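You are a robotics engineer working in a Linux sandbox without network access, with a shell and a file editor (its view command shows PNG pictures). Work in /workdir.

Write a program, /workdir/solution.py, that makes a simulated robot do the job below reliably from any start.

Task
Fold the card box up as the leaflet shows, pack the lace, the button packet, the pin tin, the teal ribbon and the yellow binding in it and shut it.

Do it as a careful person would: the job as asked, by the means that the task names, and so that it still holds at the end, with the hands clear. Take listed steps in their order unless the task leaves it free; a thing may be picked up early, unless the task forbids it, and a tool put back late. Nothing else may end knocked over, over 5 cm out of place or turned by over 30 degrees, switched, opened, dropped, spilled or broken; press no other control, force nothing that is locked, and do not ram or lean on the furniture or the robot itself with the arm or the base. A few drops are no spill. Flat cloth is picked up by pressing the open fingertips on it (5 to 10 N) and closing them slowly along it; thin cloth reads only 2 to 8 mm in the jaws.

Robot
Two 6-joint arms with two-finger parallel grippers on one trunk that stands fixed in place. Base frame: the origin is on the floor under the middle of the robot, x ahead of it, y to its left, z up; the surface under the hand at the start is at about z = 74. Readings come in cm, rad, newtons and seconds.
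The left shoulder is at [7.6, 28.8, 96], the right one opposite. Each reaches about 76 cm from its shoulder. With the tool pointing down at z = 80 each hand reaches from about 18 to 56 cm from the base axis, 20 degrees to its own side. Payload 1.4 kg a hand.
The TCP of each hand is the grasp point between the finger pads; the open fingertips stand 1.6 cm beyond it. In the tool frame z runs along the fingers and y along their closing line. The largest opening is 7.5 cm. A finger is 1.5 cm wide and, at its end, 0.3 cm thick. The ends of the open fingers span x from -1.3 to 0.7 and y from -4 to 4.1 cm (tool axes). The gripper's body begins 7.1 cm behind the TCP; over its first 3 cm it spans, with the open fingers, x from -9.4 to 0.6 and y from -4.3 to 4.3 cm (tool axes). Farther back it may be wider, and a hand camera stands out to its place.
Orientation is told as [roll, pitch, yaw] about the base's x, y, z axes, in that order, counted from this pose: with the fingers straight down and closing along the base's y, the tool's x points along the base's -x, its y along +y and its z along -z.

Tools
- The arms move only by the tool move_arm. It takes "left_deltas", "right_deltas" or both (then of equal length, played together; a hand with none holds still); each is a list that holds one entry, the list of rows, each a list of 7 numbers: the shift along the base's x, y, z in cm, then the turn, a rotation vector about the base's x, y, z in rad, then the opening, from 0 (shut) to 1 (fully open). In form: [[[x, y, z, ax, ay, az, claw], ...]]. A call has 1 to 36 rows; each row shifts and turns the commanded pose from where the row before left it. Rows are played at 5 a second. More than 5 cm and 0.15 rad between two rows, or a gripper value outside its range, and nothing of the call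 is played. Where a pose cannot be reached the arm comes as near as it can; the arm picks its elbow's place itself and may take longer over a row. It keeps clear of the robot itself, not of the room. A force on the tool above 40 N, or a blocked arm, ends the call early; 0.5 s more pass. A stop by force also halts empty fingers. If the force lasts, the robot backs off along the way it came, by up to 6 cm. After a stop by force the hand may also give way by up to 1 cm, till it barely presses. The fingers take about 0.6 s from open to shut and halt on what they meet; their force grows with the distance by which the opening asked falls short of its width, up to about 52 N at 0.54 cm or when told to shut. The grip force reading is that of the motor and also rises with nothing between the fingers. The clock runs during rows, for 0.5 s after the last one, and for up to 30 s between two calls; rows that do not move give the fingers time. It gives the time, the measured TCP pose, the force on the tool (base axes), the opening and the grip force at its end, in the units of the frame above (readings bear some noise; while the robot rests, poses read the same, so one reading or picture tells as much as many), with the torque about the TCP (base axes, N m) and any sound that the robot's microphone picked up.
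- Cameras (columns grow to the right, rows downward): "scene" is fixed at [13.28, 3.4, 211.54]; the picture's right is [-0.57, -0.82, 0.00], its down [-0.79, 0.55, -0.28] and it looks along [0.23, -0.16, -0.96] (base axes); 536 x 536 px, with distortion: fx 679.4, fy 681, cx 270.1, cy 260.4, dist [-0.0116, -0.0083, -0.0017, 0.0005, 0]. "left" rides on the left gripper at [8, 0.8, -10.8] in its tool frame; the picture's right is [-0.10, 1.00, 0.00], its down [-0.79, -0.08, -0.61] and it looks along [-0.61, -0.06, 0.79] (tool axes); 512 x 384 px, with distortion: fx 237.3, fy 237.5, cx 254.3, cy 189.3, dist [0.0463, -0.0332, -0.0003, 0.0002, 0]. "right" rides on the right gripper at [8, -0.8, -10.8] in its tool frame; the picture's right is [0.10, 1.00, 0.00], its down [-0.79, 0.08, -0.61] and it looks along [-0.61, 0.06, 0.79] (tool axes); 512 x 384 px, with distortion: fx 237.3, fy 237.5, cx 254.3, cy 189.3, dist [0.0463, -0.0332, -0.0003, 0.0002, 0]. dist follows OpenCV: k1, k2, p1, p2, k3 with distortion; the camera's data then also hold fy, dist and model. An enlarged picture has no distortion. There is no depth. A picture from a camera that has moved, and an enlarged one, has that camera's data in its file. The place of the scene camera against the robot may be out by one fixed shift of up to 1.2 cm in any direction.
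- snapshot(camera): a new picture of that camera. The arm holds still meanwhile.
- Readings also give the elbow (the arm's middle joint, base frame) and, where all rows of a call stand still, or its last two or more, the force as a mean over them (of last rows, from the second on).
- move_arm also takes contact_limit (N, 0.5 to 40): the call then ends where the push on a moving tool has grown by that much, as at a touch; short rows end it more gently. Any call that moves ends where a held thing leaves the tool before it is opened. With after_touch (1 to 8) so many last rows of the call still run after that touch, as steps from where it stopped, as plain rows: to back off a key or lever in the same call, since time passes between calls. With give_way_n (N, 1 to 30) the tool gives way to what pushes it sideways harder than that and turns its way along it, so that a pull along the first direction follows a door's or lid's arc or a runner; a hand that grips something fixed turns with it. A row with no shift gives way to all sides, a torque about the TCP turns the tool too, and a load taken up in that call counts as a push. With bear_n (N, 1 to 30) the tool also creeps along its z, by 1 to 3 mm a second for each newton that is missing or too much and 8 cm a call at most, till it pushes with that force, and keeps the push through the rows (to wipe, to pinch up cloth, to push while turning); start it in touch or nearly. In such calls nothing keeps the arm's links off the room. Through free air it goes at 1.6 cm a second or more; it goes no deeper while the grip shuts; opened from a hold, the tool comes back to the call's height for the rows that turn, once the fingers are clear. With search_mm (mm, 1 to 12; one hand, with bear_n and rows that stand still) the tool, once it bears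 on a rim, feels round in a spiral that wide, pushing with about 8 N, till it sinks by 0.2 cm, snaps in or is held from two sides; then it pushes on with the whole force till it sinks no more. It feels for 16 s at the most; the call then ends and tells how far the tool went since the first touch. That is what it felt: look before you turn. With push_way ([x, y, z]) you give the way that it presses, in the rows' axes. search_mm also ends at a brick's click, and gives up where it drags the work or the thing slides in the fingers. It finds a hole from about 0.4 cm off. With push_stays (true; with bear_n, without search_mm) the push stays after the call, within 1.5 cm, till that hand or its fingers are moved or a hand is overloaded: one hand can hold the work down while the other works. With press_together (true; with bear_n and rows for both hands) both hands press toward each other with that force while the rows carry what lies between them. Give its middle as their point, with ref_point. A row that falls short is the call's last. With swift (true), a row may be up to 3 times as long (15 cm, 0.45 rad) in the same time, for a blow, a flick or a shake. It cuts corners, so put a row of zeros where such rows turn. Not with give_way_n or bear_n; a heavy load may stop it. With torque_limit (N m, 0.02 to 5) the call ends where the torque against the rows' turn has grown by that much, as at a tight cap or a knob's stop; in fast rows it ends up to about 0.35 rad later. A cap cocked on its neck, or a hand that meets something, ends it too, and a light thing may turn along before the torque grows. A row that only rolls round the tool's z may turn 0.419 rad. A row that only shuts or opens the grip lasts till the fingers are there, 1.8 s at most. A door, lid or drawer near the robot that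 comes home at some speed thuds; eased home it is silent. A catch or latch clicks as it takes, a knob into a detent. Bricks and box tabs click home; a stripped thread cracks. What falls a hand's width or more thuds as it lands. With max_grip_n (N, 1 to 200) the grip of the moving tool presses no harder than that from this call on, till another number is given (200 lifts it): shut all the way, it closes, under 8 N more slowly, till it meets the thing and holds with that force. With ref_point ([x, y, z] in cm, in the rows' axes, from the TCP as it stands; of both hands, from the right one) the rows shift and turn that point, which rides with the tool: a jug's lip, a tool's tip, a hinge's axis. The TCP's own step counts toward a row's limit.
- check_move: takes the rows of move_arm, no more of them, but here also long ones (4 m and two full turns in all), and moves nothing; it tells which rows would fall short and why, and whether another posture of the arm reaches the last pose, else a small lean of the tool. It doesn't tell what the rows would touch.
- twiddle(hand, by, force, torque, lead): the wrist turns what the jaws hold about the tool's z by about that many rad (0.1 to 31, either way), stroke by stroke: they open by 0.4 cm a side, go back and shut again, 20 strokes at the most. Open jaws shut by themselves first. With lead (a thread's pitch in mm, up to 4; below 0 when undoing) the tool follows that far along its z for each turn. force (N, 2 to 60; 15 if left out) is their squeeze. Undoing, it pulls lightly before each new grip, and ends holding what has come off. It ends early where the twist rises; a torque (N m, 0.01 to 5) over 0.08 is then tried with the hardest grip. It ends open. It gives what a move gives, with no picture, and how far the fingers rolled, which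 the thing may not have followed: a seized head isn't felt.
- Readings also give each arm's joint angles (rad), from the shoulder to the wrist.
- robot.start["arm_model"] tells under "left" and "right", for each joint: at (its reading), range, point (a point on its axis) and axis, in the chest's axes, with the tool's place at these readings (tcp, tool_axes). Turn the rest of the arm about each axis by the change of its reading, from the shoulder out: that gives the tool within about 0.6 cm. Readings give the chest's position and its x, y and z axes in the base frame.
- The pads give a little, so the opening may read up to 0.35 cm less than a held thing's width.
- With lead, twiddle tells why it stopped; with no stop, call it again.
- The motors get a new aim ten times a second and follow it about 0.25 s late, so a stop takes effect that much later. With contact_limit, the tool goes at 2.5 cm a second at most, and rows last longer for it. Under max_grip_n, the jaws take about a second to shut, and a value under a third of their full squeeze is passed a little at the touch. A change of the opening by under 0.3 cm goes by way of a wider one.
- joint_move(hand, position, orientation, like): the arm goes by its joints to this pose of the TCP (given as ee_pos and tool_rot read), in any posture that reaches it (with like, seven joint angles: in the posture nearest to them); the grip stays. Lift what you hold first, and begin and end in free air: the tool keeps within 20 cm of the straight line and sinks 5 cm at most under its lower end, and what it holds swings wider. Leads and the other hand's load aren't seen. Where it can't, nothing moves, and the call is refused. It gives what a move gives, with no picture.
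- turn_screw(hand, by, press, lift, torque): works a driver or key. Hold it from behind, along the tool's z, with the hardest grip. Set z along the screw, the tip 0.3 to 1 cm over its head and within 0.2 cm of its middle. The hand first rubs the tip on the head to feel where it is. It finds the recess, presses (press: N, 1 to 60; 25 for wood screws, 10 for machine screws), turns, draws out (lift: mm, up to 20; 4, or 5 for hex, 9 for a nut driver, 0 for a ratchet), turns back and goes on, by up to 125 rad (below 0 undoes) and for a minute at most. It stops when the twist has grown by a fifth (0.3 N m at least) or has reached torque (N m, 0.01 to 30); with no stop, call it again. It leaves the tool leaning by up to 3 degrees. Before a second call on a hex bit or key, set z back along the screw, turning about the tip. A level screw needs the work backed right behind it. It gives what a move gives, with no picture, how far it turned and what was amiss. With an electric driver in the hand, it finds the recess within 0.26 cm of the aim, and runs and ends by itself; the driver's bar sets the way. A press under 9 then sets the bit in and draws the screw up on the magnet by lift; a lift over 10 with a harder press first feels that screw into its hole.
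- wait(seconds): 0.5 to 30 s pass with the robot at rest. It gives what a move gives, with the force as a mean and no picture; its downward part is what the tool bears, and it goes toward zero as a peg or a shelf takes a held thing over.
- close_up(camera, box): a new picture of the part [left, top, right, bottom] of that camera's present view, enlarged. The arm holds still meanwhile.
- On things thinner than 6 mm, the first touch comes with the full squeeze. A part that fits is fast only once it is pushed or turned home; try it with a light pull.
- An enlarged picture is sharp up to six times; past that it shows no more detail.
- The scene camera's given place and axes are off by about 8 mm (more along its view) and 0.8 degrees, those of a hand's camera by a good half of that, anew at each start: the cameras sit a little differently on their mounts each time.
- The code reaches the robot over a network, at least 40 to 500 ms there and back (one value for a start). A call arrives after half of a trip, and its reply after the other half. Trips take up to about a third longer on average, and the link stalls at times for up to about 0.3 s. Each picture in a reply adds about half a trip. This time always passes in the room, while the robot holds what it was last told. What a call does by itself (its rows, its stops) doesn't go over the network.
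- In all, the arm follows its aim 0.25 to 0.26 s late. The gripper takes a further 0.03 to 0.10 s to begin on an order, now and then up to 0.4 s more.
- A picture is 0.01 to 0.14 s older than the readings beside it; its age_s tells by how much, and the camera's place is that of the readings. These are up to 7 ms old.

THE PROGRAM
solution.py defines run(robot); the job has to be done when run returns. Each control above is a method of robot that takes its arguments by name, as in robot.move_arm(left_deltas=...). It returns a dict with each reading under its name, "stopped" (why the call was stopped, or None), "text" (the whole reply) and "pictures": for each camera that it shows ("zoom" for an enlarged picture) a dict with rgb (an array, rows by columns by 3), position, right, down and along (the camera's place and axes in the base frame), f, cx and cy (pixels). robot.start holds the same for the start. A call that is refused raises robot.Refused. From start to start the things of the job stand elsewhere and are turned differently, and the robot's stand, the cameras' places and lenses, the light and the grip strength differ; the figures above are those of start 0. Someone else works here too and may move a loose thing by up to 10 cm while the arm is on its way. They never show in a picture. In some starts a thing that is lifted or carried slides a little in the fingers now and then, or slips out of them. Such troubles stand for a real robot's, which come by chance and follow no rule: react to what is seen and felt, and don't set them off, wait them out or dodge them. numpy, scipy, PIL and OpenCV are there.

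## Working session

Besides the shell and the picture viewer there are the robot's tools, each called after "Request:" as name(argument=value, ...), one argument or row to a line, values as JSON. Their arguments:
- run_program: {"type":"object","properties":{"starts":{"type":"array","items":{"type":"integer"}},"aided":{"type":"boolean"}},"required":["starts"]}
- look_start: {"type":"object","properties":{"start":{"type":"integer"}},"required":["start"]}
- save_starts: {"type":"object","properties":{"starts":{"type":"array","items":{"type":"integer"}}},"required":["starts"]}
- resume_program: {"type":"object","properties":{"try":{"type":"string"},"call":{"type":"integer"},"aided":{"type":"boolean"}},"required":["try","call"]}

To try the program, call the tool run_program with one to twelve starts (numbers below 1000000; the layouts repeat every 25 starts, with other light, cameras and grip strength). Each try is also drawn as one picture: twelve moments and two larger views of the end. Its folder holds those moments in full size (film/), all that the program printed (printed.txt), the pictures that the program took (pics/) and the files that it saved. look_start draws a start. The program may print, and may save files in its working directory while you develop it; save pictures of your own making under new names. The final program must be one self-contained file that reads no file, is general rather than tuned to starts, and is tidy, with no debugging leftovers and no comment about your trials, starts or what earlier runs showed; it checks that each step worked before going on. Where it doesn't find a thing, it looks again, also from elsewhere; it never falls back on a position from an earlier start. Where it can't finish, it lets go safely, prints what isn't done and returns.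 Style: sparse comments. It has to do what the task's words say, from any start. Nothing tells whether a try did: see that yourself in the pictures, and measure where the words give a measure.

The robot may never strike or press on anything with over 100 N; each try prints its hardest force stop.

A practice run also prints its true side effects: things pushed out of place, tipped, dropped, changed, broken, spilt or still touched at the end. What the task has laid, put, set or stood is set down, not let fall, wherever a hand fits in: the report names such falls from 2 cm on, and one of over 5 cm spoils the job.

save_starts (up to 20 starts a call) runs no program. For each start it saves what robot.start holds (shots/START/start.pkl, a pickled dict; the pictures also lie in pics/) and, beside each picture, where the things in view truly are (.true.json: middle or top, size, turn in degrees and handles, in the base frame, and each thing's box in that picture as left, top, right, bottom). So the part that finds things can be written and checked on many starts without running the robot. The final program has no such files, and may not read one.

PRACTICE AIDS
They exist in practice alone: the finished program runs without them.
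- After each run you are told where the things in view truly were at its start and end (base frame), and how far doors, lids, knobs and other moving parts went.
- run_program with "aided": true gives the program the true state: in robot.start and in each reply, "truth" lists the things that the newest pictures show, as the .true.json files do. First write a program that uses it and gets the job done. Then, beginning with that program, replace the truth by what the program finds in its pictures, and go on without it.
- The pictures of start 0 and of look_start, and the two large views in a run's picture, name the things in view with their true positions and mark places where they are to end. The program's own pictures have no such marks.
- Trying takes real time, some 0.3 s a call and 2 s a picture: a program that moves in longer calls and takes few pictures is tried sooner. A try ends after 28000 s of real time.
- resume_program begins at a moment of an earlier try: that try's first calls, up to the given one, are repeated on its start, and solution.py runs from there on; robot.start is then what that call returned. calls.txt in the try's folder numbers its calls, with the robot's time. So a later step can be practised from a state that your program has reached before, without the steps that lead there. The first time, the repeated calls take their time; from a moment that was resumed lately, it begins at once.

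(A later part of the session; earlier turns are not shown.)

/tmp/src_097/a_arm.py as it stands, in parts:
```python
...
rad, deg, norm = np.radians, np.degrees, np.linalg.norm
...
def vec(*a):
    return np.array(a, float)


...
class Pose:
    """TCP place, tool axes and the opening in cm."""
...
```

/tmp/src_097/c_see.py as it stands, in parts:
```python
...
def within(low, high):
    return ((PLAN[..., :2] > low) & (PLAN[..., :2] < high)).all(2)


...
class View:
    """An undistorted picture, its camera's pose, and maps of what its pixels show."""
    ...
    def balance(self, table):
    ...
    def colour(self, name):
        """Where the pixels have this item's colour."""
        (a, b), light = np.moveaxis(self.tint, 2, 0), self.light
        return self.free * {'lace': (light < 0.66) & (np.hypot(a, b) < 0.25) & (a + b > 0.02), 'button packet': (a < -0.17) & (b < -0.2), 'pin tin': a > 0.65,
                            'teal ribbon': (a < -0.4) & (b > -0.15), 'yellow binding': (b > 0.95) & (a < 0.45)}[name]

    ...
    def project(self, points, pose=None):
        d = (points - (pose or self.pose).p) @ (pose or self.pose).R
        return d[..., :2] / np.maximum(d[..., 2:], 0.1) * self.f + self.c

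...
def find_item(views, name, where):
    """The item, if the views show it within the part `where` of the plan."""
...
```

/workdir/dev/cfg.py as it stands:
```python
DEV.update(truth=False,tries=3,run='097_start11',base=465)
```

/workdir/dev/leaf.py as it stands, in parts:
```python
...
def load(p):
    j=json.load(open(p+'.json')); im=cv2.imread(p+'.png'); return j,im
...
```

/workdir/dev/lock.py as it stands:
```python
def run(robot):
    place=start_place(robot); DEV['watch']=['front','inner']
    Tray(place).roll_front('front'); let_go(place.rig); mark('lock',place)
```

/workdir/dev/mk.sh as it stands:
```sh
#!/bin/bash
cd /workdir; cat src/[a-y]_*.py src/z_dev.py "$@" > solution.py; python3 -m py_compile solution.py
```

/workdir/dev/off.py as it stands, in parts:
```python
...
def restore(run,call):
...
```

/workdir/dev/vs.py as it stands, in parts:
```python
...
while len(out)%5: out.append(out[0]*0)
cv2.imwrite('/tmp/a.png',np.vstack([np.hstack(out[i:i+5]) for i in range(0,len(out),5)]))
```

Request:
resume_program(
  try="097_start11",
  call=465,
  aided=true,
)

```text
start 11: the program ran to its end; ended at 937 s after 36 calls; force stops 0; side effects: none; picture: runs/098_start11/film.png
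truly, at the start (base frame, cm): card box middle [42.6, -3.2, 74.1], turned -12.0 degrees; lace middle [34.0, 29.6, 74.9], turned 5.0 degrees; card box inside top [42.6, -3.0, 74.3], turned -12.0 degrees; button packet middle [60.7, 33.1, 74.9], turned 170.0 degrees; pin tin middle [45.1, -41.3, 74.9], turned -178.0 degrees; teal ribbon middle [64.5, -31.7, 74.9], turned -36.0 degrees; yellow binding middle [58.2, -18.4, 74.9], turned -37.0 degrees; card box left back ear middle [33.4, 9.5, 74.1], turned to 0.0 degrees (shut 90.0, open 0.0); card box left lid wing middle [36.5, 19.5, 74.1], turned to 0.0 degrees (shut 90.0, open 0.0); card box left side middle [31.3, -0.8, 74.1], turned to 0.0 degrees (shut 90.0, open 0.0); card box back wall middle [44.7, 7.2, 74.1], turned to -0.0 degrees (shut 90.0, open 0.0); card box lid middle [46.8, 17.0, 74.1], turned to 0.0 degrees (shut 90.0, open 0.0); card box left front ear middle [29.1, -11.3, 74.1], turned to -0.0 degrees (shut 90.0, open 0.0); card box inner wall middle [39.3, -18.9, 74.1], turned to 0.0 degrees (shut 90.0, open 0.0); card box wall top middle [39.9, -16.2, 74.1], turned to -0.0 degrees (shut 90.0, open 0.0); card box front wall middle [40.4, -13.5, 74.1], turned to -0.0 degrees (shut 90.0, open 0.0)
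truly, at the end (base frame, cm): card box middle [38.7, -8.4, 74.1], turned 0.0 degrees; lace middle [34.5, 36.0, 74.9], turned 13.0 degrees; card box inside top [38.7, -8.2, 74.3], turned 0.0 degrees; button packet middle [60.7, 33.1, 74.9], turned 170.0 degrees; pin tin middle [45.1, -41.3, 74.9], turned -178.0 degrees; teal ribbon middle [64.5, -31.7, 74.9], turned -36.0 degrees; yellow binding middle [54.0, -34.0, 74.9], turned -54.0 degrees; card box wall top middle [38.7, -16.3, 79.0], turned to 80.8 degrees (shut 90.0, open 0.0); card box left front ear middle [32.4, -16.3, 76.6], turned to 89.6 degrees (shut 90.0, open 0.0); card box left back ear middle [32.1, -0.5, 76.6], turned to 88.3 degrees (shut 90.0, open 0.0); card box right back ear middle [45.1, -0.5, 76.6], turned to 89.3 degrees (shut 90.0, open 0.0); card box inner wall middle [38.7, -15.9, 76.7], turned to 98.3 degrees (shut 90.0, open 0.0); card box front wall middle [38.7, -16.6, 76.6], turned to 89.5 degrees (shut 90.0, open 0.0); card box back wall middle [38.6, 2.2, 74.2], turned to 0.1 degrees (shut 90.0, open 0.0); card box left side middle [29.5, -8.4, 76.6], turned to 88.8 degrees (shut 90.0, open 0.0); card box right side middle [47.9, -8.4, 76.6], turned to 88.9 degrees (shut 90.0, open 0.0)
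truly, parts that move: card box left back ear turns from 90 (shut) to 0 (open) degrees: 0 at the start, -21.3 to 165.6 on the way, 88.3 at the end; card box left lid wing turns from 90 (shut) to 0 (open) degrees: 0 at the start, 0 to 1.4 on the way, 1.1 at the end; card box left side turns from 90 (shut) to 0 (open) degrees: 0 at the start, 0 to 152 on the way, 88.8 at the end; card box back wall turns from 90 (shut) to 0 (open) degrees: -0 at the start, -1.4 to 9.2 on the way, 0.1 at the end; card box lid turns from 90 (shut) to 0 (open) degrees: 0 at the start, -0.2 to 0 on the way, -0.1 at the end; card box left front ear turns from 90 (shut) to 0 (open) degrees: -0 at the start, -44.3 to 162 on the way, 89.6 at the end; card box inner wall turns from 90 (shut) to 0 (open) degrees: 0 at the start, 0 to 108.9 on the way, 98.3 at the end; card box wall top turns from 90 (shut) to 0 (open) degrees: -0 at the start, -0 to 98.6 on the way, 80.8 at the end
```

```bash
cd /workdir; cut -c1-150 runs/098_start11/log.txt | tail -22
```

```text
   look1 mis 0.00 off [-0.36  0.28] 0.7 
== resumed | call 470 t881 cpu2 (38.7 -8.4 0) nW85 fW85 nF86 fF82 nB88? fB89? F44 I3 nw1 fw1?
pair right  hold [0.4 5.4 1.9] [-0.01 -0.47 -0.88] room 3.6 merit 4.3
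pin l tip [-0.73  5.53 -0.09] F [ -0.14   0.14 -21.38] w0.00 lag0.13 9.8 (38.7 -8.4 0) F44? I3 T1
  . r tip [-5.56 -6.63  8.58] F [0.31 2.75 1.31] w6.02 lag0.05 1.6 (38.7 -8.4 0) F91 I22 T12
  . r tip [-5.56 -5.7   8.01] F [ 0.31  2.97 -2.95] w6.03 lag0.03 1.1 (38.7 -8.4 0) F91 I38 T25
  . r tip [-5.57 -4.56  6.36] F [ 0.43  0.56 -3.45] w6.08 lag0.02 0.6 (38.7 -8.4 0) F91 I69 T56
  . r tip [-5.52 -4.36  4.74] F [ 0.49 -0.66 -3.38] w6.08 lag0.04 1.0 (38.7 -8.4 0) F91 I95 T82
  . r tip [-5.57 -4.62  3.33] F [ 0.59 -0.67 -4.59] w6.08 lag0.05 1.1 (38.7 -8.4 0) F91 I118 T98
  . r tip [-5.39 -4.46  2.65] F [ 0.71 -1.11 -3.2 ] w4.87 lag0.04 1.0 (38.7 -8.4 0) F91 I126 T98
  . r tip [-5.3  -4.94  2.43] F [ 0.81 -1.17 -3.15] w3.40 lag0.04 1.0 (38.7 -8.4 0) F90 I134 T99
  . r tip [-5.31 -5.93  2.2 ] F [ 0.88  0.12 -3.61] w2.16 lag0.03 0.8 (38.7 -8.4 0) F90 I154 T98
squeeze r tip [-5.33 -7.27  2.23] F [ 0.18 -0.25 -3.17] w1.54 lag0.03 0.6 (38.7 -8.4 0) F90 I165 T80
eased r tip [-5.37 -7.29  2.28] F [0.07 0.02 2.57] w1.43 lag0.02 0.5 (38.7 -8.4 0) F89 I168 T77
eased r tip [-5.45 -7.44  2.56] F [0.13 0.45 4.81] w0.97 lag0.02 1.0 (38.7 -8.4 0 tilt(1, 74.3)) F90 I178 T70
low r tip [-5.36 -7.58  1.86] F [ -0.13   1.34 -16.07] w0.98 lag0.07 2.4 (38.7 -8.4 0) F90 I178 T70
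again r tip [-5.38 -7.58  1.93] F [ 0.01  0.07 -0.53] w0.85 lag0.00 0.1 (38.7 -8.4 0) F90 I180 T71
push 6 r tip [ 6.3  -7.6   5.82] F [ 1.42  0.35 -9.84] w0.92 lag0.05 2.2 (38.7 -8.4 0) F90 I180 T73
push 12 r tip [ 6.26 -7.7   5.58] F [  1.11   0.59 -14.82] w0.93 lag0.07 3.3 (38.7 -8.4 0) F90 I180 T80
NOTE ['heard: click, click']
push 18 r tip [ 6.22 -7.7   5.39] F [  0.76   0.61 -19.93] w0.94 lag0.09 4.5 (38.7 -8.4 0) F90 I180 T80
== lock | call 501 t937 cpu3 (38.7 -8.4 0) nW89 fW89 nF90 fF90 nB88 fB89 F90 I179 nw1? fw1?
```

```bash
cd /workdir; echo "DEV.update(truth=False,tries=3,run='097_start16',base=549)" > dev/cfg.py; bash dev/mk.sh dev/cfg.py dev/lock.py; echo; sed -n '/== resumed\|== pack\|== fold_flap/,$p' runs/097_start8/log.txt | grep -v "^  \. \|^low\|^put\|^pin\|^pair" | cut -c1-170 | tail -50
```

```text
== fold_flap flap | call 815 t1408 cpu101 (39.9 -9.7 11) nW89 fW91? nF90 fF90? nB88? fB90? F90 I179 B32? nw84 fw84 fl55
   seen lace [0.14 0.16] -1
  picked lace 4.94 of 5.0, level 0.04
  over slot: box [ 0.44 -0.66  0.07] 1.6 slip 1.45 shift [-0.23 -0.79  0.  ]
   look23 mis 0.01 off [-1.5   0.85] 0.3 
== pack lace | call 858 t1475 cpu103 (39.9 -10.1 12) nW89 fW91? nF90 fF90? nB88? fB90? F90 I179 B32? nw84 fw84 fl55
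   seen button packet [ 0.14 -0.18] -1
  picked button packet 5.41 of 5.5, level -0.03
  over slot: box [ 0.38 -0.85  0.  ] 2.1 slip 0.55 shift [ 0.22 -0.85  0.  ]
   look24 mis 0.01 off [-1.5   0.85] 0.3 
== pack button packet | call 901 t1539 cpu105 (39.9 -10.1 12) nW89 fW91? nF90 fF90? nB88? fB90? F90 I179 B32? nw84 fw84 fl55
   seen pin tin [ 0.11 -0.17] 
  picked pin tin 4.66 of 4.8, level -0.03
  over slot: box [ 0.14  0.09 -0.13] 0.4 slip 0.10 shift [0.16 0.12 0.  ]
   look25 mis 0.00 off [-1.47  0.75] 0.5 
== pack pin tin | call 943 t1596 cpu107 (39.9 -10.1 12) nW89 fW91? nF90 fF90? nB88? fB90? F90 I179 B32? nw84 fw84 fl55
   seen lace [ 0.65 29.54] -85
   seen lace [-12.49  20.37] 70
   look26 mis 0.00 off [-1.47  0.75] 0.8 fl+5
== pack lace | call 966 t1637 cpu109 (39.9 -10.1 12) nW89 fW91? nF90 fF90? nB88? fB90? F90 I179 B18? L-3 nw84 fw84 fl50
   seen teal ribbon [-0.35 -0.2 ] 
  picked teal ribbon 4.88 of 5.0, level -0.16
  over slot: box [ 0.16  0.12 -0.05] -0.3 slip 0.11 shift [0.17 0.15 0.  ]
   look27 mis 0.01 off [-1.47  0.75] 0.5 fl+5
== pack teal ribbon | call 1006 t1690 cpu111 (39.9 -10.1 12) nW89 fW91? nF90 fF90? nB88? fB90? F90 I179 B25? L-3 nw84 fw84 fl50
GIVEN UP the yellow binding is not found
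```

Request:
resume_program(
  try="097_start16",
  call=549,
  aided=true,
)

```text
start 16: the program ran to its end; ended at 1107 s after 36 calls; force stops 0; side effects: none; picture: runs/099_start16/film.png
truly, at the start (base frame, cm): card box middle [43.3, -2.4, 74.1], turned -22.0 degrees; lace middle [41.5, 36.8, 74.9], turned 18.0 degrees; card box inside top [43.3, -2.3, 74.3], turned -22.0 degrees; button packet middle [54.8, 33.7, 74.9], turned -90.0 degrees; pin tin middle [51.2, -27.0, 74.9], turned -145.0 degrees; teal ribbon middle [65.9, -18.4, 74.9], turned -84.0 degrees; yellow binding middle [39.3, -32.0, 74.9], turned -55.0 degrees; card box left back ear middle [36.5, 11.7, 74.1], turned to 0.0 degrees (shut 90.0, open 0.0); card box left lid wing middle [41.4, 21.0, 74.1], turned to 0.0 degrees (shut 90.0, open 0.0); card box left side middle [32.5, 1.9, 74.1], turned to 0.0 degrees (shut 90.0, open 0.0); card box back wall middle [47.2, 7.4, 74.1], turned to -0.0 degrees (shut 90.0, open 0.0); card box lid middle [51.0, 16.7, 74.1], turned to 0.0 degrees (shut 90.0, open 0.0); card box left front ear middle [28.5, -8.0, 74.1], turned to -0.0 degrees (shut 90.0, open 0.0); card box lid flap middle [54.6, 25.6, 74.1], turned to 0.0 degrees (shut 90.0, open 0.0); card box front wall middle [39.3, -12.2, 74.1], turned to -0.0 degrees (shut 90.0, open 0.0); card box right back ear middle [57.9, 3.0, 74.1], turned to 0.0 degrees (shut 90.0, open 0.0)
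truly, at the end (base frame, cm): card box middle [40.7, -7.9, 74.1], turned 1.0 degrees; lace middle [41.5, 36.8, 74.9], turned 18.0 degrees; card box inside top [40.7, -7.7, 74.3], turned 1.0 degrees; button packet middle [50.7, 38.9, 74.9], turned -169.0 degrees; pin tin middle [56.5, -32.6, 74.9], turned -152.0 degrees; teal ribbon middle [65.9, -18.4, 74.9], turned -84.0 degrees; yellow binding middle [41.1, -37.2, 74.9], turned -64.0 degrees; card box wall top middle [40.7, -15.8, 79.0], turned to 79.8 degrees (shut 90.0, open 0.0); card box left front ear middle [34.5, -15.8, 76.6], turned to 89.6 degrees (shut 90.0, open 0.0); card box left back ear middle [34.1, -0.2, 76.6], turned to 90.2 degrees (shut 90.0, open 0.0); card box back wall middle [40.6, 2.7, 74.2], turned to 0.0 degrees (shut 90.0, open 0.0); card box inner wall middle [40.7, -15.4, 76.7], turned to 99.2 degrees (shut 90.0, open 0.0); card box front wall middle [40.7, -16.1, 76.6], turned to 89.5 degrees (shut 90.0, open 0.0); card box right back ear middle [47.1, 0.0, 76.6], turned to 89.4 degrees (shut 90.0, open 0.0); card box left side middle [31.5, -8.0, 76.6], turned to 88.8 degrees (shut 90.0, open 0.0); card box right front ear middle [47.0, -15.7, 76.6], turned to 89.6 degrees (shut 90.0, open 0.0)
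truly, parts that move: card box left back ear turns from 90 (shut) to 0 (open) degrees: 0 at the start, -60.3 to 170.2 on the way, 90.2 at the end; card box left lid wing turns from 90 (shut) to 0 (open) degrees: 0 at the start, 0 to 1.4 on the way, 1.1 at the end; card box left side turns from 90 (shut) to 0 (open) degrees: 0 at the start, 0 to 156.4 on the way, 88.8 at the end; card box back wall turns from 90 (shut) to 0 (open) degrees: -0 at the start, -1.5 to 9.6 on the way, 0 at the end; card box lid turns from 90 (shut) to 0 (open) degrees: 0 at the start, -0.1 to 0 on the way, -0.1 at the end; card box left front ear turns from 90 (shut) to 0 (open) degrees: -0 at the start, -60.3 to 159.7 on the way, 89.6 at the end; card box lid flap turns from 90 (shut) to 0 (open) degrees: 0 at the start, 0 to 0.3 on the way, 0.2 at the end; card box front wall turns from 90 (shut) to 0 (open) degrees: -0 at the start, -0 to 91 on the way, 89.5 at the end
```

```bash
cd /workdir; cut -c1-150 runs/099_start16/log.txt | tail -22; sed -n '/^class Item/,/^class Eyes/p' src/c_see.py; cat dev/off.py; ls runs/097_start8/pics | tail -14
```

```text
   look1 mis 0.00 off [-2.  -0.8] -1.4 nF+12 fF-8 I-5
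== resumed | call 554 t1052 cpu2 (40.5 -7.7 1) nW89 fW86? nF87 fF84 nB90? fB90? F52 I116 nw1 fw1?
pair right  hold [-0.07  7.78  1.8 ] [ 0.34 -0.33 -0.88] room 2.9 merit 1.6
pin l tip [-2.35  6.65 -0.15] F [  0.72  -0.24 -15.77] w0.00 lag0.18 9.9 (40.7 -8.0 1) F52? I116 T52
  . r tip [-7.61 -9.41  4.19] F [0.23 2.08 0.52] w7.51 lag0.03 1.0 (40.7 -8.0 1 tilt(1, 74.3)) F77 I112 T51
  . r tip [-7.6  -8.96  4.38] F [ 0.43  2.22 -0.92] w6.10 lag0.03 0.6 (40.7 -8.0 1 tilt(1, 74.3)) F83 I112 T51
  . r tip [-7.61 -8.57  4.15] F [ 0.71  3.24 -2.27] w5.14 lag0.04 0.7 (40.7 -8.0 1) F88 I112 T51
  . r tip [-7.61 -8.69  3.99] F [ 0.78  3.4  -2.04] w4.28 lag0.04 0.8 (40.7 -7.9 1) F90 I112 T51
  . r tip [-7.49 -8.67  3.81] F [ 0.88  3.09 -0.77] w4.08 lag0.04 1.5 (40.7 -7.9 1) F88 I112 T51
  . r tip [-7.4  -8.56  4.12] F [ 1.3   3.11 -2.05] w3.63 lag0.06 2.2 (40.7 -7.9 1 tilt(2, 74.4)) F90 I120 T55
  . r tip [-7.33 -5.55  3.06] F [ 1.44  1.64 -4.12] w3.62 lag0.06 1.6 (40.7 -7.9 1) F90 I132 T57
  . r tip [-7.27 -6.3   2.61] F [ 1.19  0.65 -5.42] w3.56 lag0.05 1.1 (40.7 -7.9 1) F87 I145 T66
  . r tip [-7.23 -6.7   1.5 ] F [ 0.52 -0.89 -1.95] w3.21 lag0.02 0.7 (40.7 -7.9 1) F88 I158 T72
  . r tip [-7.17 -6.91  1.6 ] F [ 0.41 -0.11 -1.23] w2.23 lag0.01 0.3 (40.7 -7.9 1) F88 I162 T73
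squeeze r tip [-7.35 -8.37  1.78] F [-0.11  0.28 -0.2 ] w0.84 lag0.01 0.1 (40.7 -7.9 1 tilt(1, 74.2)) F90 I180 T69
low r tip [-7.34 -8.43  1.43] F [  1.17   1.   -12.96] w0.84 lag0.05 2.0 (40.7 -7.9 1) F90 I180 T69
again r tip [-7.33 -8.44  1.6 ] F [ 0.09  0.16 -1.14] w0.84 lag0.01 0.2 (40.7 -7.9 1) F90 I180 T69
push 6 r tip [ 4.41 -8.64  5.69] F [ 1.84  0.55 -8.57] w0.91 lag0.04 1.9 (40.7 -7.9 1) F90 I180 T70
push 12 r tip [ 4.37 -8.67  5.44] F [  1.98   0.79 -13.46] w0.92 lag0.07 3.1 (40.7 -7.9 1) F90 I180 T72
NOTE ['heard: click, click']
push 18 r tip [ 4.35 -8.67  5.17] F [  2.03   0.99 -18.26] w0.92 lag0.09 4.4 (40.7 -7.9 1) F90 I180 T80
== lock | call 585 t1107 cpu3 (40.7 -7.9 1) nW89 fW89? nF90 fF90 nB90 fB89 F90 I179 nw1? fw1?
class Item:
    SIZES = {'lace': (7.4, 5.0), 'button packet': (5.5, 4.0), 'pin tin': (4.8, 4.8), 'teal ribbon': (5.0, 5.0), 'yellow binding': (5.0, 5.0)}
    HEIGHT = 1.8

    def __init__(self, name, p, yaw=0.0):
        self.name, self.p, self.yaw, self.size = name, vec(*p[:2], TABLE), yaw, self.SIZES[name]
        self.round = self.size[0] == self.size[1]

    def changed(self, steps):
        return Item(self.name, self.p + (steps.get('x', 0), steps.get('y', 0), 0), self.yaw + steps.get('yaw', 0))

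    def points(self, size=None, heights=(0, HEIGHT)):
        rim = heading(np.arange(0, 360, 22.5)[:, None]) if self.round else vec((1, 1, 0), (1, -1, 0), (-1, -1, 0), (-1, 1, 0))
        rim = self.p + (rim * (*(size or self.size), 0) / 2) @ turn(Z, self.yaw).T
        return np.vstack([rim + z * Z for z in heights])

    def match(self, view, colour, scale):
        """How well the item explains the picture; the lace is wound round the middle of a white card."""
        if self.name != 'lace':
            return view.cover(2 * np.maximum(colour, view.white) - view.free, [self.points()], scale)
        wound, card, white = self.points((5.3, 4.9), (0.1, 1.7)), self.points((7.4, 4.6), [0.9]), 4 * view.white - 1.5 * view.free
        return view.cover(2 * colour - view.free - white, [wound], scale) + view.cover(white, [wound, card], scale)

    def distance(self, points):
        """How far these points stay from the item."""
        p = np.abs((points - self.p - self.HEIGHT / 2 * Z) @ turn(Z, self.yaw))
        flat = norm(p[:, :2], axis=1) - self.size[0] / 2 if self.round else norm(np.maximum(0, p[:, :2] - vec(*self.size) / 2), axis=1)
        return np.hypot(np.maximum(0, flat), np.maximum(0, p[:, 2] - self.HEIGHT / 2)).min()


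def find_item(views, name, where):
    """The item, if the views show it within the part `where` of the plan."""
    def share(images, size):
        return (sum(cv2.blur(view.plan(image, 1.6), (size, size)) for view, image in zip(views, images)) /
                np.maximum(0.9, sum(cv2.blur(view.plan(view.free, 1.6), (size, size)) for view in views)))
    colours = [view.colour(name) for view in views]
    merit = share(colours, 7) - 1.5 * np.maximum(0, share(colours, 29) - 0.2)
    if name == 'lace':
        merit *= share([view.white for view in views], 19) > 0.015
    merit *= where * (share([view.free * np.maximum(view.table, view.card) for view in views], 29) > 0.3)
    if merit.max() < 0.33:
        return None
    return fit_item(views, Item(name, PLAN.reshape(-1, 3)[merit.argmax()]), range(0, 180, 15))


def fit_item(views, item, turns=(0,)):
    def score(item):
        return sum(map(item.match, views, colours, scales))
    colours, scales, moves = [view.colour(item.name) for view in views], [view.scale(item.p + Z) for view in views], [{'x': 0.1}, {'y': 0.1}]
    item = climb(score, item, moves, (5,))
    item = max((climb(score, item.changed({'yaw': yaw}), moves, (4, 2)) for yaw in turns[:1 if item.round else None]), key=score)
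    return climb(score, item, moves + [{'yaw': 2}] * (not item.round), (3, 1, 0.5))


class Eyes:
import glob,pickle,time
for f in sorted(glob.glob('/workdir/src/*.py')): exec(open(f).read())
def log(*a): print(*a)
class Fake:
    def __init__(s,n=14): s.start=pickle.load(open('/workdir/shots/%d/start.pkl'%n,'rb'))
def offline(run=None,base=0,n=14):
    rig=Rig(Fake(n)); box=None
    if run:
        S=pickle.load(open(glob.glob('/workdir/runs/%s*/state%d.pkl'%(run,base))[0],'rb'))
        box=Box([0,0,74],0); vars(box).update(S['true'])
    return rig,box
import json,os
_sums={}
def load_views(d,rec):
    if d not in _sums:
        _sums[d]={}
        for p in glob.glob(d+'/pics/*.png'):
            rgb=cv2.imread(p)[...,::-1]; _sums[d][int(rgb[::7,::7].sum())]=p
    out=[]
    class R: arms=[]
    for v in rec['views']:
        p=_sums[d][v['sum']]; rgb=cv2.imread(p)[...,::-1].copy()
        view=View(dict(v['source'][1],rgb=rgb),Pose(**v['pose']),R)
        view.free=np.unpackbits(v['free'])[:view.free.size].reshape(view.free.shape).astype('f4')
        view.balance(v['colour']); view.source=v['source']; view.path=p; out.append(view)
    return out
def mkbox(v):
    b=Box([0,0,74],0); vars(b).update(copy.deepcopy(v)); return b
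def draw(view,box,colour=(255,255,0),img=None):
    img=np.clip(view.rgb*(0.6+0.4*view.free[...,None]),0,255).astype('u1')[...,::-1].copy() if img is None else img
    for o,(R,t) in zip(OUTLINES,box.frames().values()):
        cv2.polylines(img,[np.round(view.project(o@R.T+t)*16).astype('i4')],True,colour,1,cv2.LINE_AA,4)
    return img
def restore(run,call):
    d=glob.glob('/workdir/runs/%s*'%run)[0]; S=pickle.load(open('%s/state%d.pkl'%(d,call),'rb'))
    robot=Fake(int(d.split('start')[-1])%25 if int(d.split('start')[-1])%25<20 else 0); robot.start.update(S['reply']); robot.start['arm_model']=S['model']
    place=Workplace(robot); rig=place.rig
    for a,(s,e) in zip(rig.arms,S['arms']): a.sent=Pose(**s); a.error=e
    vars(place.box).update(S['box']); place.items={k:Item(k,*v) for k,v in S['items'].items()}
    place.edge,place.tabs,place.eyes.mounts,place.eyes.colour=S['edge'],S['tabs'],S['mounts'],S['colour']
    rig.safe=max(TABLE+8,place.box.corners()[:,2].max()+2.5)
    return place
990_left.json
990_left.png
991_right.json
991_right.png
992_scene.json
992_scene.png
994_scene.json
994_scene.png
995_left.json
995_left.png
997_scene.json
997_scene.png
998_right.json
998_right.png
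```

```bash
cd /workdir; ls runs/097_start8/pics | sort -n | tail -30 | grep png; python3 - <<'E'
import cv2,glob,numpy as np
fs=sorted(glob.glob('runs/097_start8/pics/*.png'),key=lambda f:int(f.split('/')[-1].split('_')[0]))[-12:]
ims=[]
for f in fs:
    im=cv2.imread(f); im=cv2.resize(im,(400,400 if 'scene' in f or 'zoom' in f else 300)); im=np.pad(im,((0,400-im.shape[0]),(0,0),(0,0))); cv2.putText(im,f.split('/')[-1],(5,20),0,0.6,(0,0,255),2); ims.append(im)
cv2.imwrite('/tmp/a.png',np.vstack([np.hstack(ims[i:i+4]) for i in (0,4,8)]))
E
sed -n '/^class View/,/def project/p' src/c_see.py; sed -n '/def colour/,/^    def [a-z_]*(/p' src/c_see.py; sed -n '1,/^class View/p' src/c_see.py
```

```text
1027_right.png
1029_right.png
1040_right.png
1052_zoom.png
1053_left.png
1054_right.png
1055_scene.png
1057_scene.png
1058_left.png
1060_scene.png
1061_right.png
1063_scene.png
1064_left.png
1066_scene.png
1067_right.png
class View:
    """An undistorted picture, its camera's pose, and maps of what its pixels show."""

    def __init__(self, picture, pose, rig):
        self.pose, self.f, self.c = pose, vec(picture['f'], picture.get('fy', picture['f'])), vec(picture['cx'], picture['cy'])
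        K, dist = np.array([[self.f[0], 0, self.c[0]], [0, self.f[1], self.c[1]], [0, 0, 1]]), vec(*picture.get('dist', np.zeros(5)))
        self.rgb = cv2.GaussianBlur(cv2.undistort(picture['rgb'].astype('f4'), K, dist), (0, 0), 0.6) + 6
        self.free = (cv2.undistort(np.ones(self.rgb.shape[:2], 'f4'), K, dist) > 0.99).astype('u1')
        for arm in rig.arms:
            for shape in arm.shapes(pose.p):
                if ((shape - pose.p) @ pose.R[:, 2]).min() > 1:
                    fill(self.free, self.project(shape), 0)
        self.free = cv2.erode(self.free, np.ones((7, 7)), borderValue=0).astype('f4')
        self.tint = -np.diff(np.log(self.rgb), axis=2)

    def changed(self, **parts):
        view = copy.copy(self)
        vars(view).update(parts)
        return view

    def past(self, box):
        """The view less what the box's standing panels hide of the items."""
        free, level = self.free.copy(), TABLE + THICK + Item.HEIGHT
        for slab, (R, t) in zip(SLABS, box.frames().values()):
            if (points := slab @ R.T + t)[:, 2].max() > level:
                fill(free, self.project(np.maximum(points, (-999, -999, level))), 0)
        return self.changed(free=free, white=self.white * free)

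    def table_colour(self):
        top = self.plan(np.dstack([self.tint, self.rgb[..., 1], self.free]))[within((33, -55), (59, 55))]
        return np.median(top[(top[:, 3] > 0.99) & (top[:, :2].sum(1) < 0.27) & (np.abs(top[:, 2] - 130) < 60), :3], 0)

    def balance(self, table):
        self.tint -= table[:2].astype('f4')
        self.light = self.rgb[..., 1] / table[2]
        warmth = self.tint @ (CARD_TINT / (CARD_TINT @ CARD_TINT))
        other = (norm(self.tint - warmth[..., None] * CARD_TINT, axis=2) > 0.25) | (warmth > 2.4)
        self.card = (np.clip((warmth - 0.62) / 0.25, -1, 1) * ~other * self.free).astype('f4')
        self.white = self.free * (self.light > 1.3) * (norm(self.tint, axis=2) < 0.27)
        self.table = ((norm(self.tint, axis=2) < 0.07) & (np.abs(self.light - 1) < 0.42)).astype('f4')

    def colour(self, name):
        """Where the pixels have this item's colour."""
        (a, b), light = np.moveaxis(self.tint, 2, 0), self.light
        return self.free * {'lace': (light < 0.66) & (np.hypot(a, b) < 0.25) & (a + b > 0.02), 'button packet': (a < -0.17) & (b < -0.2), 'pin tin': a > 0.65,
                            'teal ribbon': (a < -0.4) & (b > -0.15), 'yellow binding': (b > 0.95) & (a < 0.45)}[name]

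    def scale(self, point):
        return self.f[0] / max(5.0, (point - self.pose.p) @ self.pose.R[:, 2])

    def cover(self, image, shapes, scale):
        """The sum of the image over these convex shapes, in square cm at this many pixels to the cm."""
        mask = np.zeros(image.shape, 'u1')
        for shape in shapes:
            fill(mask, self.project(shape))
        return cv2.mean(image, mask)[0] * cv2.countNonZero(mask) / scale ** 2

    def prepare(self, box):
        """Marks the thin dark lines that the card's cut edges make, and the steps in shade between its panels."""
        scale, shade = self.scale(box.origin), np.log(self.light)
        dark = cv2.morphologyEx(shade, cv2.MORPH_BLACKHAT, cv2.getStructuringElement(cv2.MORPH_ELLIPSE, (int(0.4 * scale) * 2 + 3,) * 2))
        dark = np.minimum(cv2.GaussianBlur(dark, (0, 0), 0.12 * scale) / 0.35, 1) - 0.45
        slopes = np.gradient(cv2.GaussianBlur(shade, (0, 0), 0.2 * scale) * scale)
        self.marks, self.box_scale = (np.dstack([dark, *slopes, np.ones_like(dark)]) * self.free[..., None]).astype('f4'), scale

    def match(self, R, t):
        """How well panels that stand so explain the picture: by their outline, and by the cut edges in sight."""
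        slabs = [SLABS[k] @ R[k].T + t[k] for k in range(len(R))]
        P, N = (np.einsum('nij,nj->ni', R[EDGE_PANEL], a) for a in (EDGE_POINT, EDGE_NORMAL))
        P += t[EDGE_PANEL]
        eye, ends = (self.pose.p - t)[:, None] @ R, (P - t[:, None]) @ R
        hit = eye + (ends - eye) * (eye[..., 2:] / (eye[..., 2:] - ends[..., 2:]))
        hidden = ((eye[..., 2] * ends[..., 2] < 0) & (np.abs(ends[..., 2]) > 0.1) &
                  (hit[..., :2] > BOUNDS[:, :1, :2]).all(2) & (hit[..., :2] < BOUNDS[:, 1:, :2]).all(2)).any(0)
        facing = np.clip(2 * ((self.pose.p - P) * N).sum(1) / norm(self.pose.p - P, axis=1) - 0.3, 0, 1)
        pixels = self.project(P)
        (dark, down, right, free), along = sample(self.marks, pixels[None])[0].T, self.project(P + 0.1 * np.cross(N, R[EDGE_PANEL, :, 2])) - pixels
        step = np.minimum(np.abs(right * along[:, 1] - down * along[:, 0]) / (norm(along, axis=1) + 1e-6) / 0.6, 1) - 0.4 * free
        return self.cover(self.card, slabs, self.box_scale) + ~hidden @ (0.5 * facing * dark + 0.4 * step)

    def project(self, points, pose=None):
    def colour(self, name):
        """Where the pixels have this item's colour."""
        (a, b), light = np.moveaxis(self.tint, 2, 0), self.light
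        return self.free * {'lace': (light < 0.66) & (np.hypot(a, b) < 0.25) & (a + b > 0.02), 'button packet': (a < -0.17) & (b < -0.2), 'pin tin': a > 0.65,
                            'teal ribbon': (a < -0.4) & (b > -0.15), 'yellow binding': (b > 0.95) & (a < 0.45)}[name]

    def scale(self, point):


CARD_TINT = vec(0.18, 0.365)  # log(R/G), log(G/B), against the table's
PLAN = np.dstack([*np.meshgrid(np.arange(8, 92, 0.5), np.arange(-72, 72, 0.5), indexing='ij'), np.full((168, 288), TABLE)])


def within(low, high):
    return ((PLAN[..., :2] > low) & (PLAN[..., :2] < high)).all(2)


def sample(image, pixels):
    pixels = pixels.astype('f4')
    return cv2.remap(image, pixels[..., 0], pixels[..., 1], cv2.INTER_LINEAR, borderValue=0)


def fill(image, pixels, value=1):
    hull = cv2.convexHull(np.round(np.clip(pixels, -2e4, 2e4) * 16).astype('i4'))
    cv2.fillConvexPoly(image, hull, value, shift=4)
    return image


def solve(residuals, x, rounds):
    """Robust Gauss-Newton steps; gives the solution and its information matrix."""
    for _ in range(rounds):
        r = residuals(x)
        J = np.array([(residuals(x + 1e-4 * e) - r) / 1e-4 for e in np.eye(len(x))])
        weighted = J / (1 + r * r / 4)
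        x = x - np.linalg.solve(weighted @ J.T, weighted @ r)
    return x, weighted @ J.T


def climb(score, state, moves, sizes):
    """Pattern search: `state.changed(move times size)` is kept wherever it scores better."""
    best = score(state)
    for size in sizes:
        for move in moves:
            for sign in (size, -size):
                before = best
                while (value := score(tried := state.changed({k: sign * v for k, v in move.items()}))) > best:
                    best, state = value, tried
                if best > before:
                    break
    return state


class View:
```

View /tmp/a.png

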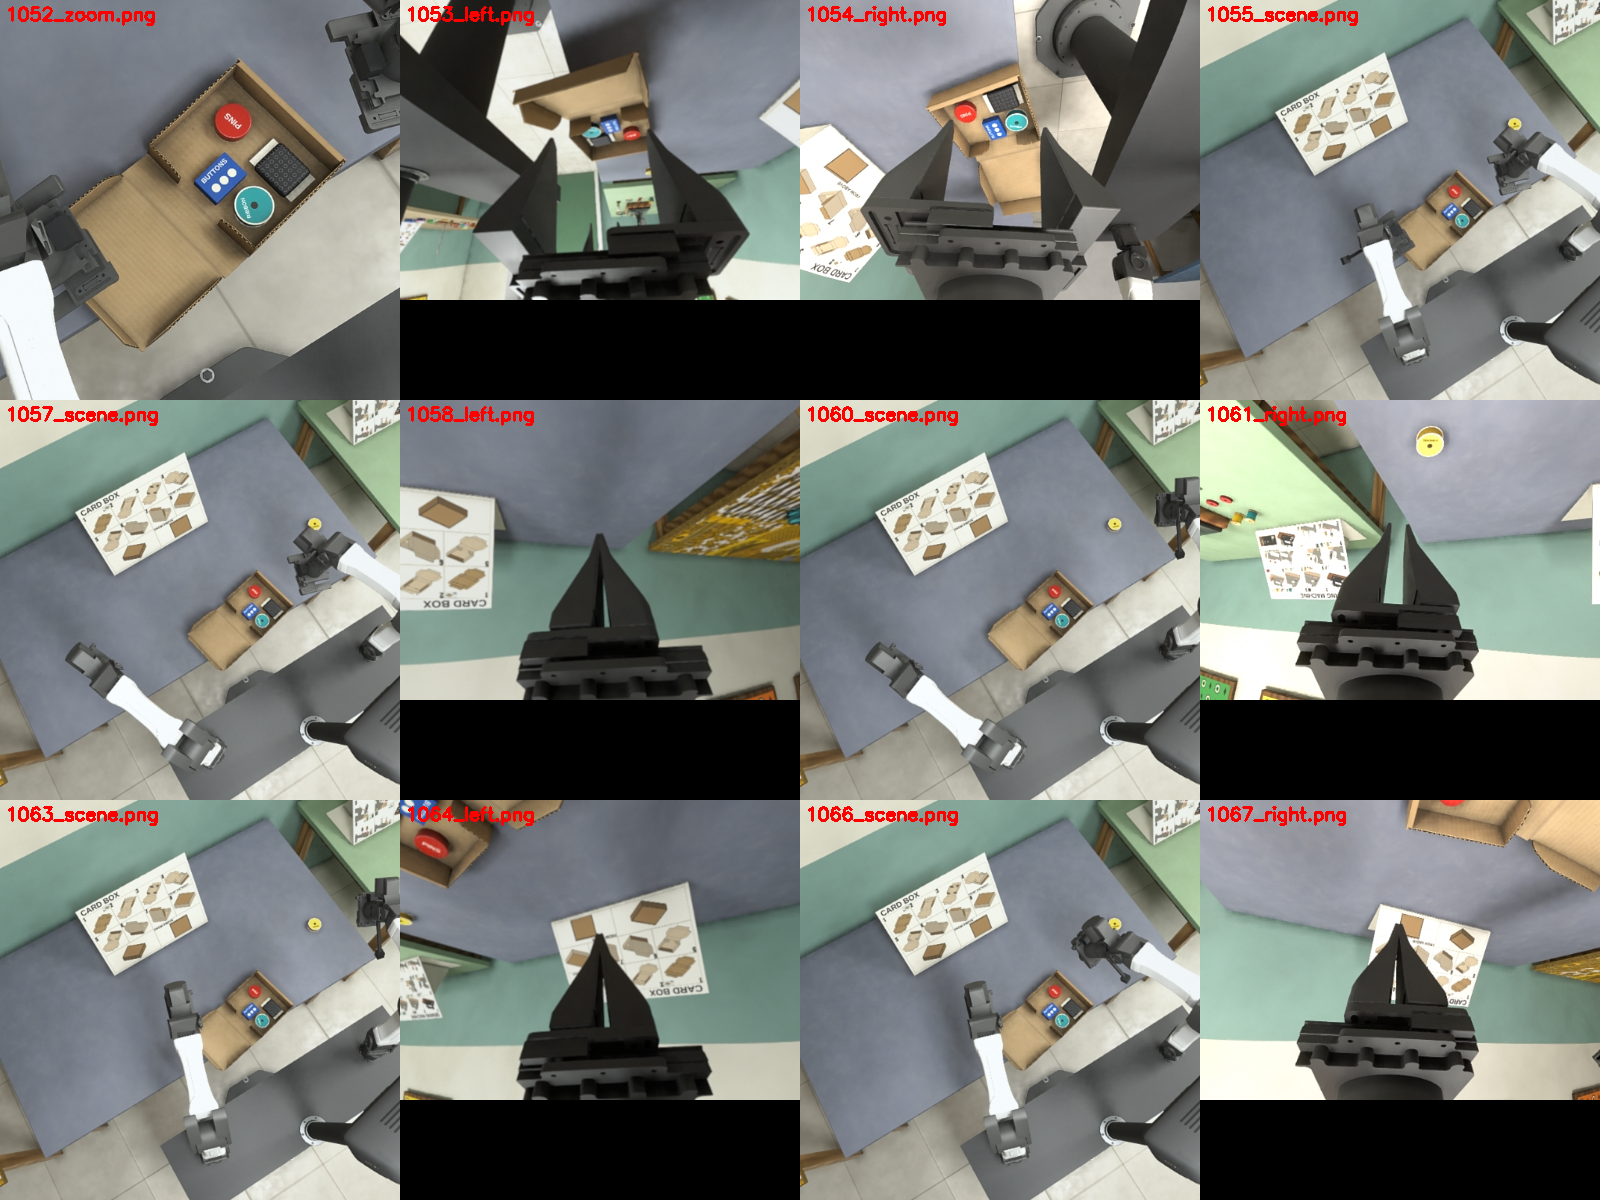

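```bash
cd /workdir/dev; cat > /tmp/y.py <<'E'
import sys; sys.path.insert(0,'/workdir/dev')
from off import *
d='/workdir/runs/097_start8'
place=restore('097_start8',1006)
class R: arms=[]
for f,name in (('1060_scene','scene'),('1061_right','right')):
    pic=json.load(open(d+'/pics/'+f+'.json')); pic['rgb']=cv2.imread(d+'/pics/'+f+'.png')[...,::-1].copy()
    pose=Pose(pic['position'],np.array([pic['right'],pic['down'],pic['along']]).T)
    v=View(pic,pose,R); v.balance(place.eyes.colour[name])
    t=v.tint; m=(t[...,1]>0.45)&(t[...,0]<0.25)
    n,l,st,c=cv2.connectedComponentsWithStats(m.astype('u1'))
    p=v.project(vec(55.6,-46.6,75.8)[None])[0]; k=np.argmin(norm(c[1:]-p,axis=1)+1000*(st[1:,4]<50))+1
    print(name,p,c[k],st[k],place.eyes.colour[name]); q=l==k
    print(np.percentile(t[q],[10,30,50,70,90],axis=0).T, np.percentile(v.light[q],[10,50,90]), np.median(v.rgb[q],0))
    it=find_item([v],'yellow binding',within((30,-63),(82,63))); print(it and it.p)
E
python3 /tmp/y.py; cat /workdir/dev/evi.py | head -40
```

```text
scene [415.03 163.96] [421.46 165.67] [414 159  16  14 169] [ -0.04  -0.07 142.38]
[[0.07 0.08 0.08 0.09 0.12]
 [0.52 0.71 0.85 0.89 0.98]] [1.37 1.65 1.66] [242.63 234.29 106.14]
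None
right [306.44  49.  ] [293.17  42.27] [279  38  30  13 162] [ -0.01  -0.06 139.92]
[[0.16 0.19 0.21 0.22 0.24]
 [0.52 0.67 0.84 0.97 1.04]] [0.96 1.11 1.25] [189.52 154.73  69.31]
None
import sys; sys.path.insert(0,'dev')
from off import *
E=collections.defaultdict(list)
for f in [f for p in sys.argv[1:] for f in sorted(glob.glob('runs/%s*/sight*.pkl'%p))]:
    d=os.path.dirname(f); rec=pickle.load(open(f,'rb')); g=rec['guess']
    if not rec['true'] or g['name'] not in rec['things']: continue
    try: v=load_views(d,rec)[0]
    except KeyError: continue
    it=find_item([v],g['name'],norm(PLAN-g['p'],axis=2)<14); t=rec['things'][g['name']]
    if it is None: print(f,g['name'],'none'); continue
    e=np.r_[mkbox(rec['box']).local(it.p)[:2]-mkbox(rec['true']).local(vec(*t['centre']))[:2],0 if it.round else wrap(it.yaw-t['yaw'],180)]
    E[g['name']].append(e)
    if abs(e[2])>8 or norm(e[:2])>1.6: print(f,g['name'],e)
for n,e in E.items(): print(n,len(e),np.median(np.abs(e),0),np.percentile(np.abs(e),90,axis=0))
```

Request:
save_starts(
  starts=[25,26,27,28,29,30,31,32,33,34,35,36,37,38,39,40,41,42,43,44],
)

```text
shots/25: start.pkl, pics/000_scene.true.json, pics/000_right.true.json, pics/000_left.true.json
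shots/26: start.pkl, pics/000_scene.true.json, pics/000_right.true.json, pics/000_left.true.json
shots/27: start.pkl, pics/000_scene.true.json, pics/000_right.true.json, pics/000_left.true.json
shots/28: start.pkl, pics/000_scene.true.json, pics/000_right.true.json, pics/000_left.true.json
shots/29: start.pkl, pics/000_scene.true.json, pics/000_right.true.json, pics/000_left.true.json
shots/30: start.pkl, pics/000_scene.true.json, pics/000_right.true.json, pics/000_left.true.json
shots/31: start.pkl, pics/000_scene.true.json, pics/000_right.true.json, pics/000_left.true.json
shots/32: start.pkl, pics/000_scene.true.json, pics/000_right.true.json, pics/000_left.true.json
shots/33: start.pkl, pics/000_scene.true.json, pics/000_right.true.json, pics/000_left.true.json
shots/34: start.pkl, pics/000_scene.true.json, pics/000_right.true.json, pics/000_left.true.json
shots/35: start.pkl, pics/000_scene.true.json, pics/000_right.true.json, pics/000_left.true.json
shots/36: start.pkl, pics/000_scene.true.json, pics/000_right.true.json, pics/000_left.true.json
shots/37: start.pkl, pics/000_scene.true.json, pics/000_right.true.json, pics/000_left.true.json
shots/38: start.pkl, pics/000_scene.true.json, pics/000_right.true.json, pics/000_left.true.json
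shots/39: start.pkl, pics/000_scene.true.json, pics/000_right.true.json, pics/000_left.true.json
shots/40: start.pkl, pics/000_scene.true.json, pics/000_right.true.json, pics/000_left.true.json
shots/41: start.pkl, pics/000_scene.true.json, pics/000_right.true.json, pics/000_left.true.json
shots/42: start.pkl, pics/000_scene.true.json, pics/000_right.true.json, pics/000_left.true.json
shots/43: start.pkl, pics/000_scene.true.json, pics/000_right.true.json, pics/000_left.true.json
shots/44: start.pkl, pics/000_scene.true.json, pics/000_right.true.json, pics/000_left.true.json
```

Request:
save_starts(
  starts=[50,51,52,53,54,55,56,57,58,59,60,61,62,63,64,65,66,67,68,69],
)

```text
shots/50: start.pkl, pics/000_scene.true.json, pics/000_right.true.json, pics/000_left.true.json
shots/51: start.pkl, pics/000_scene.true.json, pics/000_right.true.json, pics/000_left.true.json
shots/52: start.pkl, pics/000_scene.true.json, pics/000_right.true.json, pics/000_left.true.json
shots/53: start.pkl, pics/000_scene.true.json, pics/000_right.true.json, pics/000_left.true.json
shots/54: start.pkl, pics/000_scene.true.json, pics/000_right.true.json, pics/000_left.true.json
shots/55: start.pkl, pics/000_scene.true.json, pics/000_right.true.json, pics/000_left.true.json
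shots/56: start.pkl, pics/000_scene.true.json, pics/000_right.true.json, pics/000_left.true.json
shots/57: start.pkl, pics/000_scene.true.json, pics/000_right.true.json, pics/000_left.true.json
shots/58: start.pkl, pics/000_scene.true.json, pics/000_right.true.json, pics/000_left.true.json
shots/59: start.pkl, pics/000_scene.true.json, pics/000_right.true.json, pics/000_left.true.json
shots/60: start.pkl, pics/000_scene.true.json, pics/000_right.true.json, pics/000_left.true.json
shots/61: start.pkl, pics/000_scene.true.json, pics/000_right.true.json, pics/000_left.true.json
shots/62: start.pkl, pics/000_scene.true.json, pics/000_right.true.json, pics/000_left.true.json
shots/63: start.pkl, pics/000_scene.true.json, pics/000_right.true.json, pics/000_left.true.json
shots/64: start.pkl, pics/000_scene.true.json, pics/000_right.true.json, pics/000_left.true.json
shots/65: start.pkl, pics/000_scene.true.json, pics/000_right.true.json, pics/000_left.true.json
shots/66: start.pkl, pics/000_scene.true.json, pics/000_right.true.json, pics/000_left.true.json
shots/67: start.pkl, pics/000_scene.true.json, pics/000_right.true.json, pics/000_left.true.json
shots/68: start.pkl, pics/000_scene.true.json, pics/000_right.true.json, pics/000_left.true.json
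shots/69: start.pkl, pics/000_scene.true.json, pics/000_right.true.json, pics/000_left.true.json
```

```bash
cd /workdir; ls shots | tr '\n' ' '; sed -n '/^class Eyes/,$p' src/c_see.py; cat dev/evs.py
```

```text
0 1 10 11 12 13 14 15 16 17 18 19 2 25 26 27 28 29 3 30 31 32 33 34 35 36 37 38 39 4 40 41 42 43 44 5 50 51 52 53 54 55 56 57 58 59 6 60 61 62 63 64 65 66 67 68 69 7 8 9 class Eyes:
    """Takes pictures, and learns from the flat blank how the cameras sit and what the joints' readings are off by."""

    def __init__(self, rig):
        self.rig, self.colour, self.overview = rig, {}, rig.robot.start['pictures']['scene']
        self.mounts = dict.fromkeys(('scene', 'left', 'right'), np.zeros(6))
        self.sightings, self.touches, self.places = [], [], []

    def camera(self, name, picture, q):
        p, R = vec(*picture['position']), Rotation.from_matrix(np.c_[picture['right'], picture['down'], picture['along']]).as_matrix()
        if name != 'scene':
            arm = getattr(self.rig, name)
            read, true = arm.posed(q, 0), arm.posed(q + arm.error, 0)
            p, R = true.at((p - read.p) @ read.R), true.R @ read.R.T @ R
        return Pose(p + R @ self.mounts[name][:3], R @ rot(self.mounts[name][3:]))

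    def develop(self, name, picture):
        source = name, {k: v for k, v in picture.items() if k != 'rgb'}, None if name == 'scene' else getattr(self.rig, name).q
        view = View(picture, self.camera(*source), self.rig)
        if name not in self.colour:
            self.colour[name] = view.table_colour()
        view.balance(self.colour[name])
        view.source = source
        return view

    def view(self, name):
        return self.develop(name, self.rig.note(self.rig.robot.snapshot(camera=name))['pictures'][name])

    def zoom(self, points):
        """The scene camera's picture of these points, enlarged."""
        whole = self.develop('scene', self.overview)
        pixels, size = whole.project(points), vec(*whole.free.shape[::-1])
        half = np.clip(0.56 * np.ptp(pixels, axis=0).max() + 8, 45, size.min() / 2)
        middle = np.clip((pixels.min(0) + pixels.max(0)) / 2, half, size - half)
        reply = self.rig.robot.close_up(camera='scene', box=[int(a) for a in (*(middle - half), *(middle + half))])
        return self.develop('scene', self.rig.note(reply)['pictures']['zoom'])

    def sight(self, view, box):
        """Notes where the view's camera stands against the blank, which lies about as `box` says."""
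        fit = view.outline_fit(box) or view.outline_fit(box := search([view], box, box.yaw + np.arange(-12, 13, 3)))
        if fit:
            pose, pivot, covariance = fit
            whiten = np.linalg.inv(np.linalg.cholesky(covariance)) @ np.kron(np.eye(2), box.R)
            self.sightings.append((view.source, len(self.places) - 1, box.R.T @ pose.R, box.local(pivot), (pivot - pose.p) @ pose.R, whiten))
            self.adjust()
        return bool(fit)

    def adjust(self):
        def take(x):
            self.rig.left.error, self.rig.right.error, *mounts = x[:30].reshape(5, 6)
            self.mounts, self.places = dict(zip(self.mounts, mounts)), [Box(p[:2], p[2]) for p in x[30:].reshape(-1, 3)]

        def residuals(x):
            take(x)
            out = [x[:30] / spread, [(arm.posed(q + arm.error, 0).at(point)[2] - TABLE - THICK) / 0.1 for arm, q, point in self.touches]]
            for source, place, R, pivot, seen_at, whiten in self.sightings:
                pose, box = self.camera(*source), self.places[place]
                out.append(whiten @ np.r_[box.local(pose.at(seen_at)) - pivot, rotvec(box.R.T @ pose.R @ R.T)])
            return np.concatenate([*out, (x - start)[30:] / 10])
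        spread = np.r_[[0.03, 0.03, 0.03, 0.06, 0.06, 0.06] * 2, np.repeat((2, 0.03, 0.6, 0.012, 0.6, 0.012), 3)]
        start = np.r_[self.rig.left.error, self.rig.right.error, np.ravel([*self.mounts.values()]),
                      np.ravel([(*box.origin[:2], box.yaw) for box in self.places])]
        take(solve(residuals, start, 4)[0])
import pickle,numpy as np,sys
v,r0=pickle.load(open('/tmp/ev0.pkl','rb')); r=r0+pickle.load(open('/tmp/ev1.pkl','rb'))[1]
G={'wall':lambda n:'wall' in n,'ear':lambda n:'ear' in n,'front':lambda n:n in('front','inner'),'BL':lambda n:n in('back','lid'),'wing':lambda n:'wing' in n,'flap':lambda n:n=='flap'}
for i,var in enumerate(v):
    print(var,'t %.1f'%np.mean([x[1][i][2] for x in r]))
    print('   ',' | '.join('%s med %.1f p90 %.1f >15: %d/%d'%(g,np.median(e),np.percentile(e,90),(e>15).sum(),len(e)) for g,fn in G.items() if len(e:=np.abs([d for x in r for n,d in x[1][i][0].items() if fn(n)]))))
    if len(sys.argv)>1: print('   ',[(x[0][5:-4],n,round(d)) for x in r for n,d in x[1][i][0].items() if abs(d)>int(sys.argv[1])])
```

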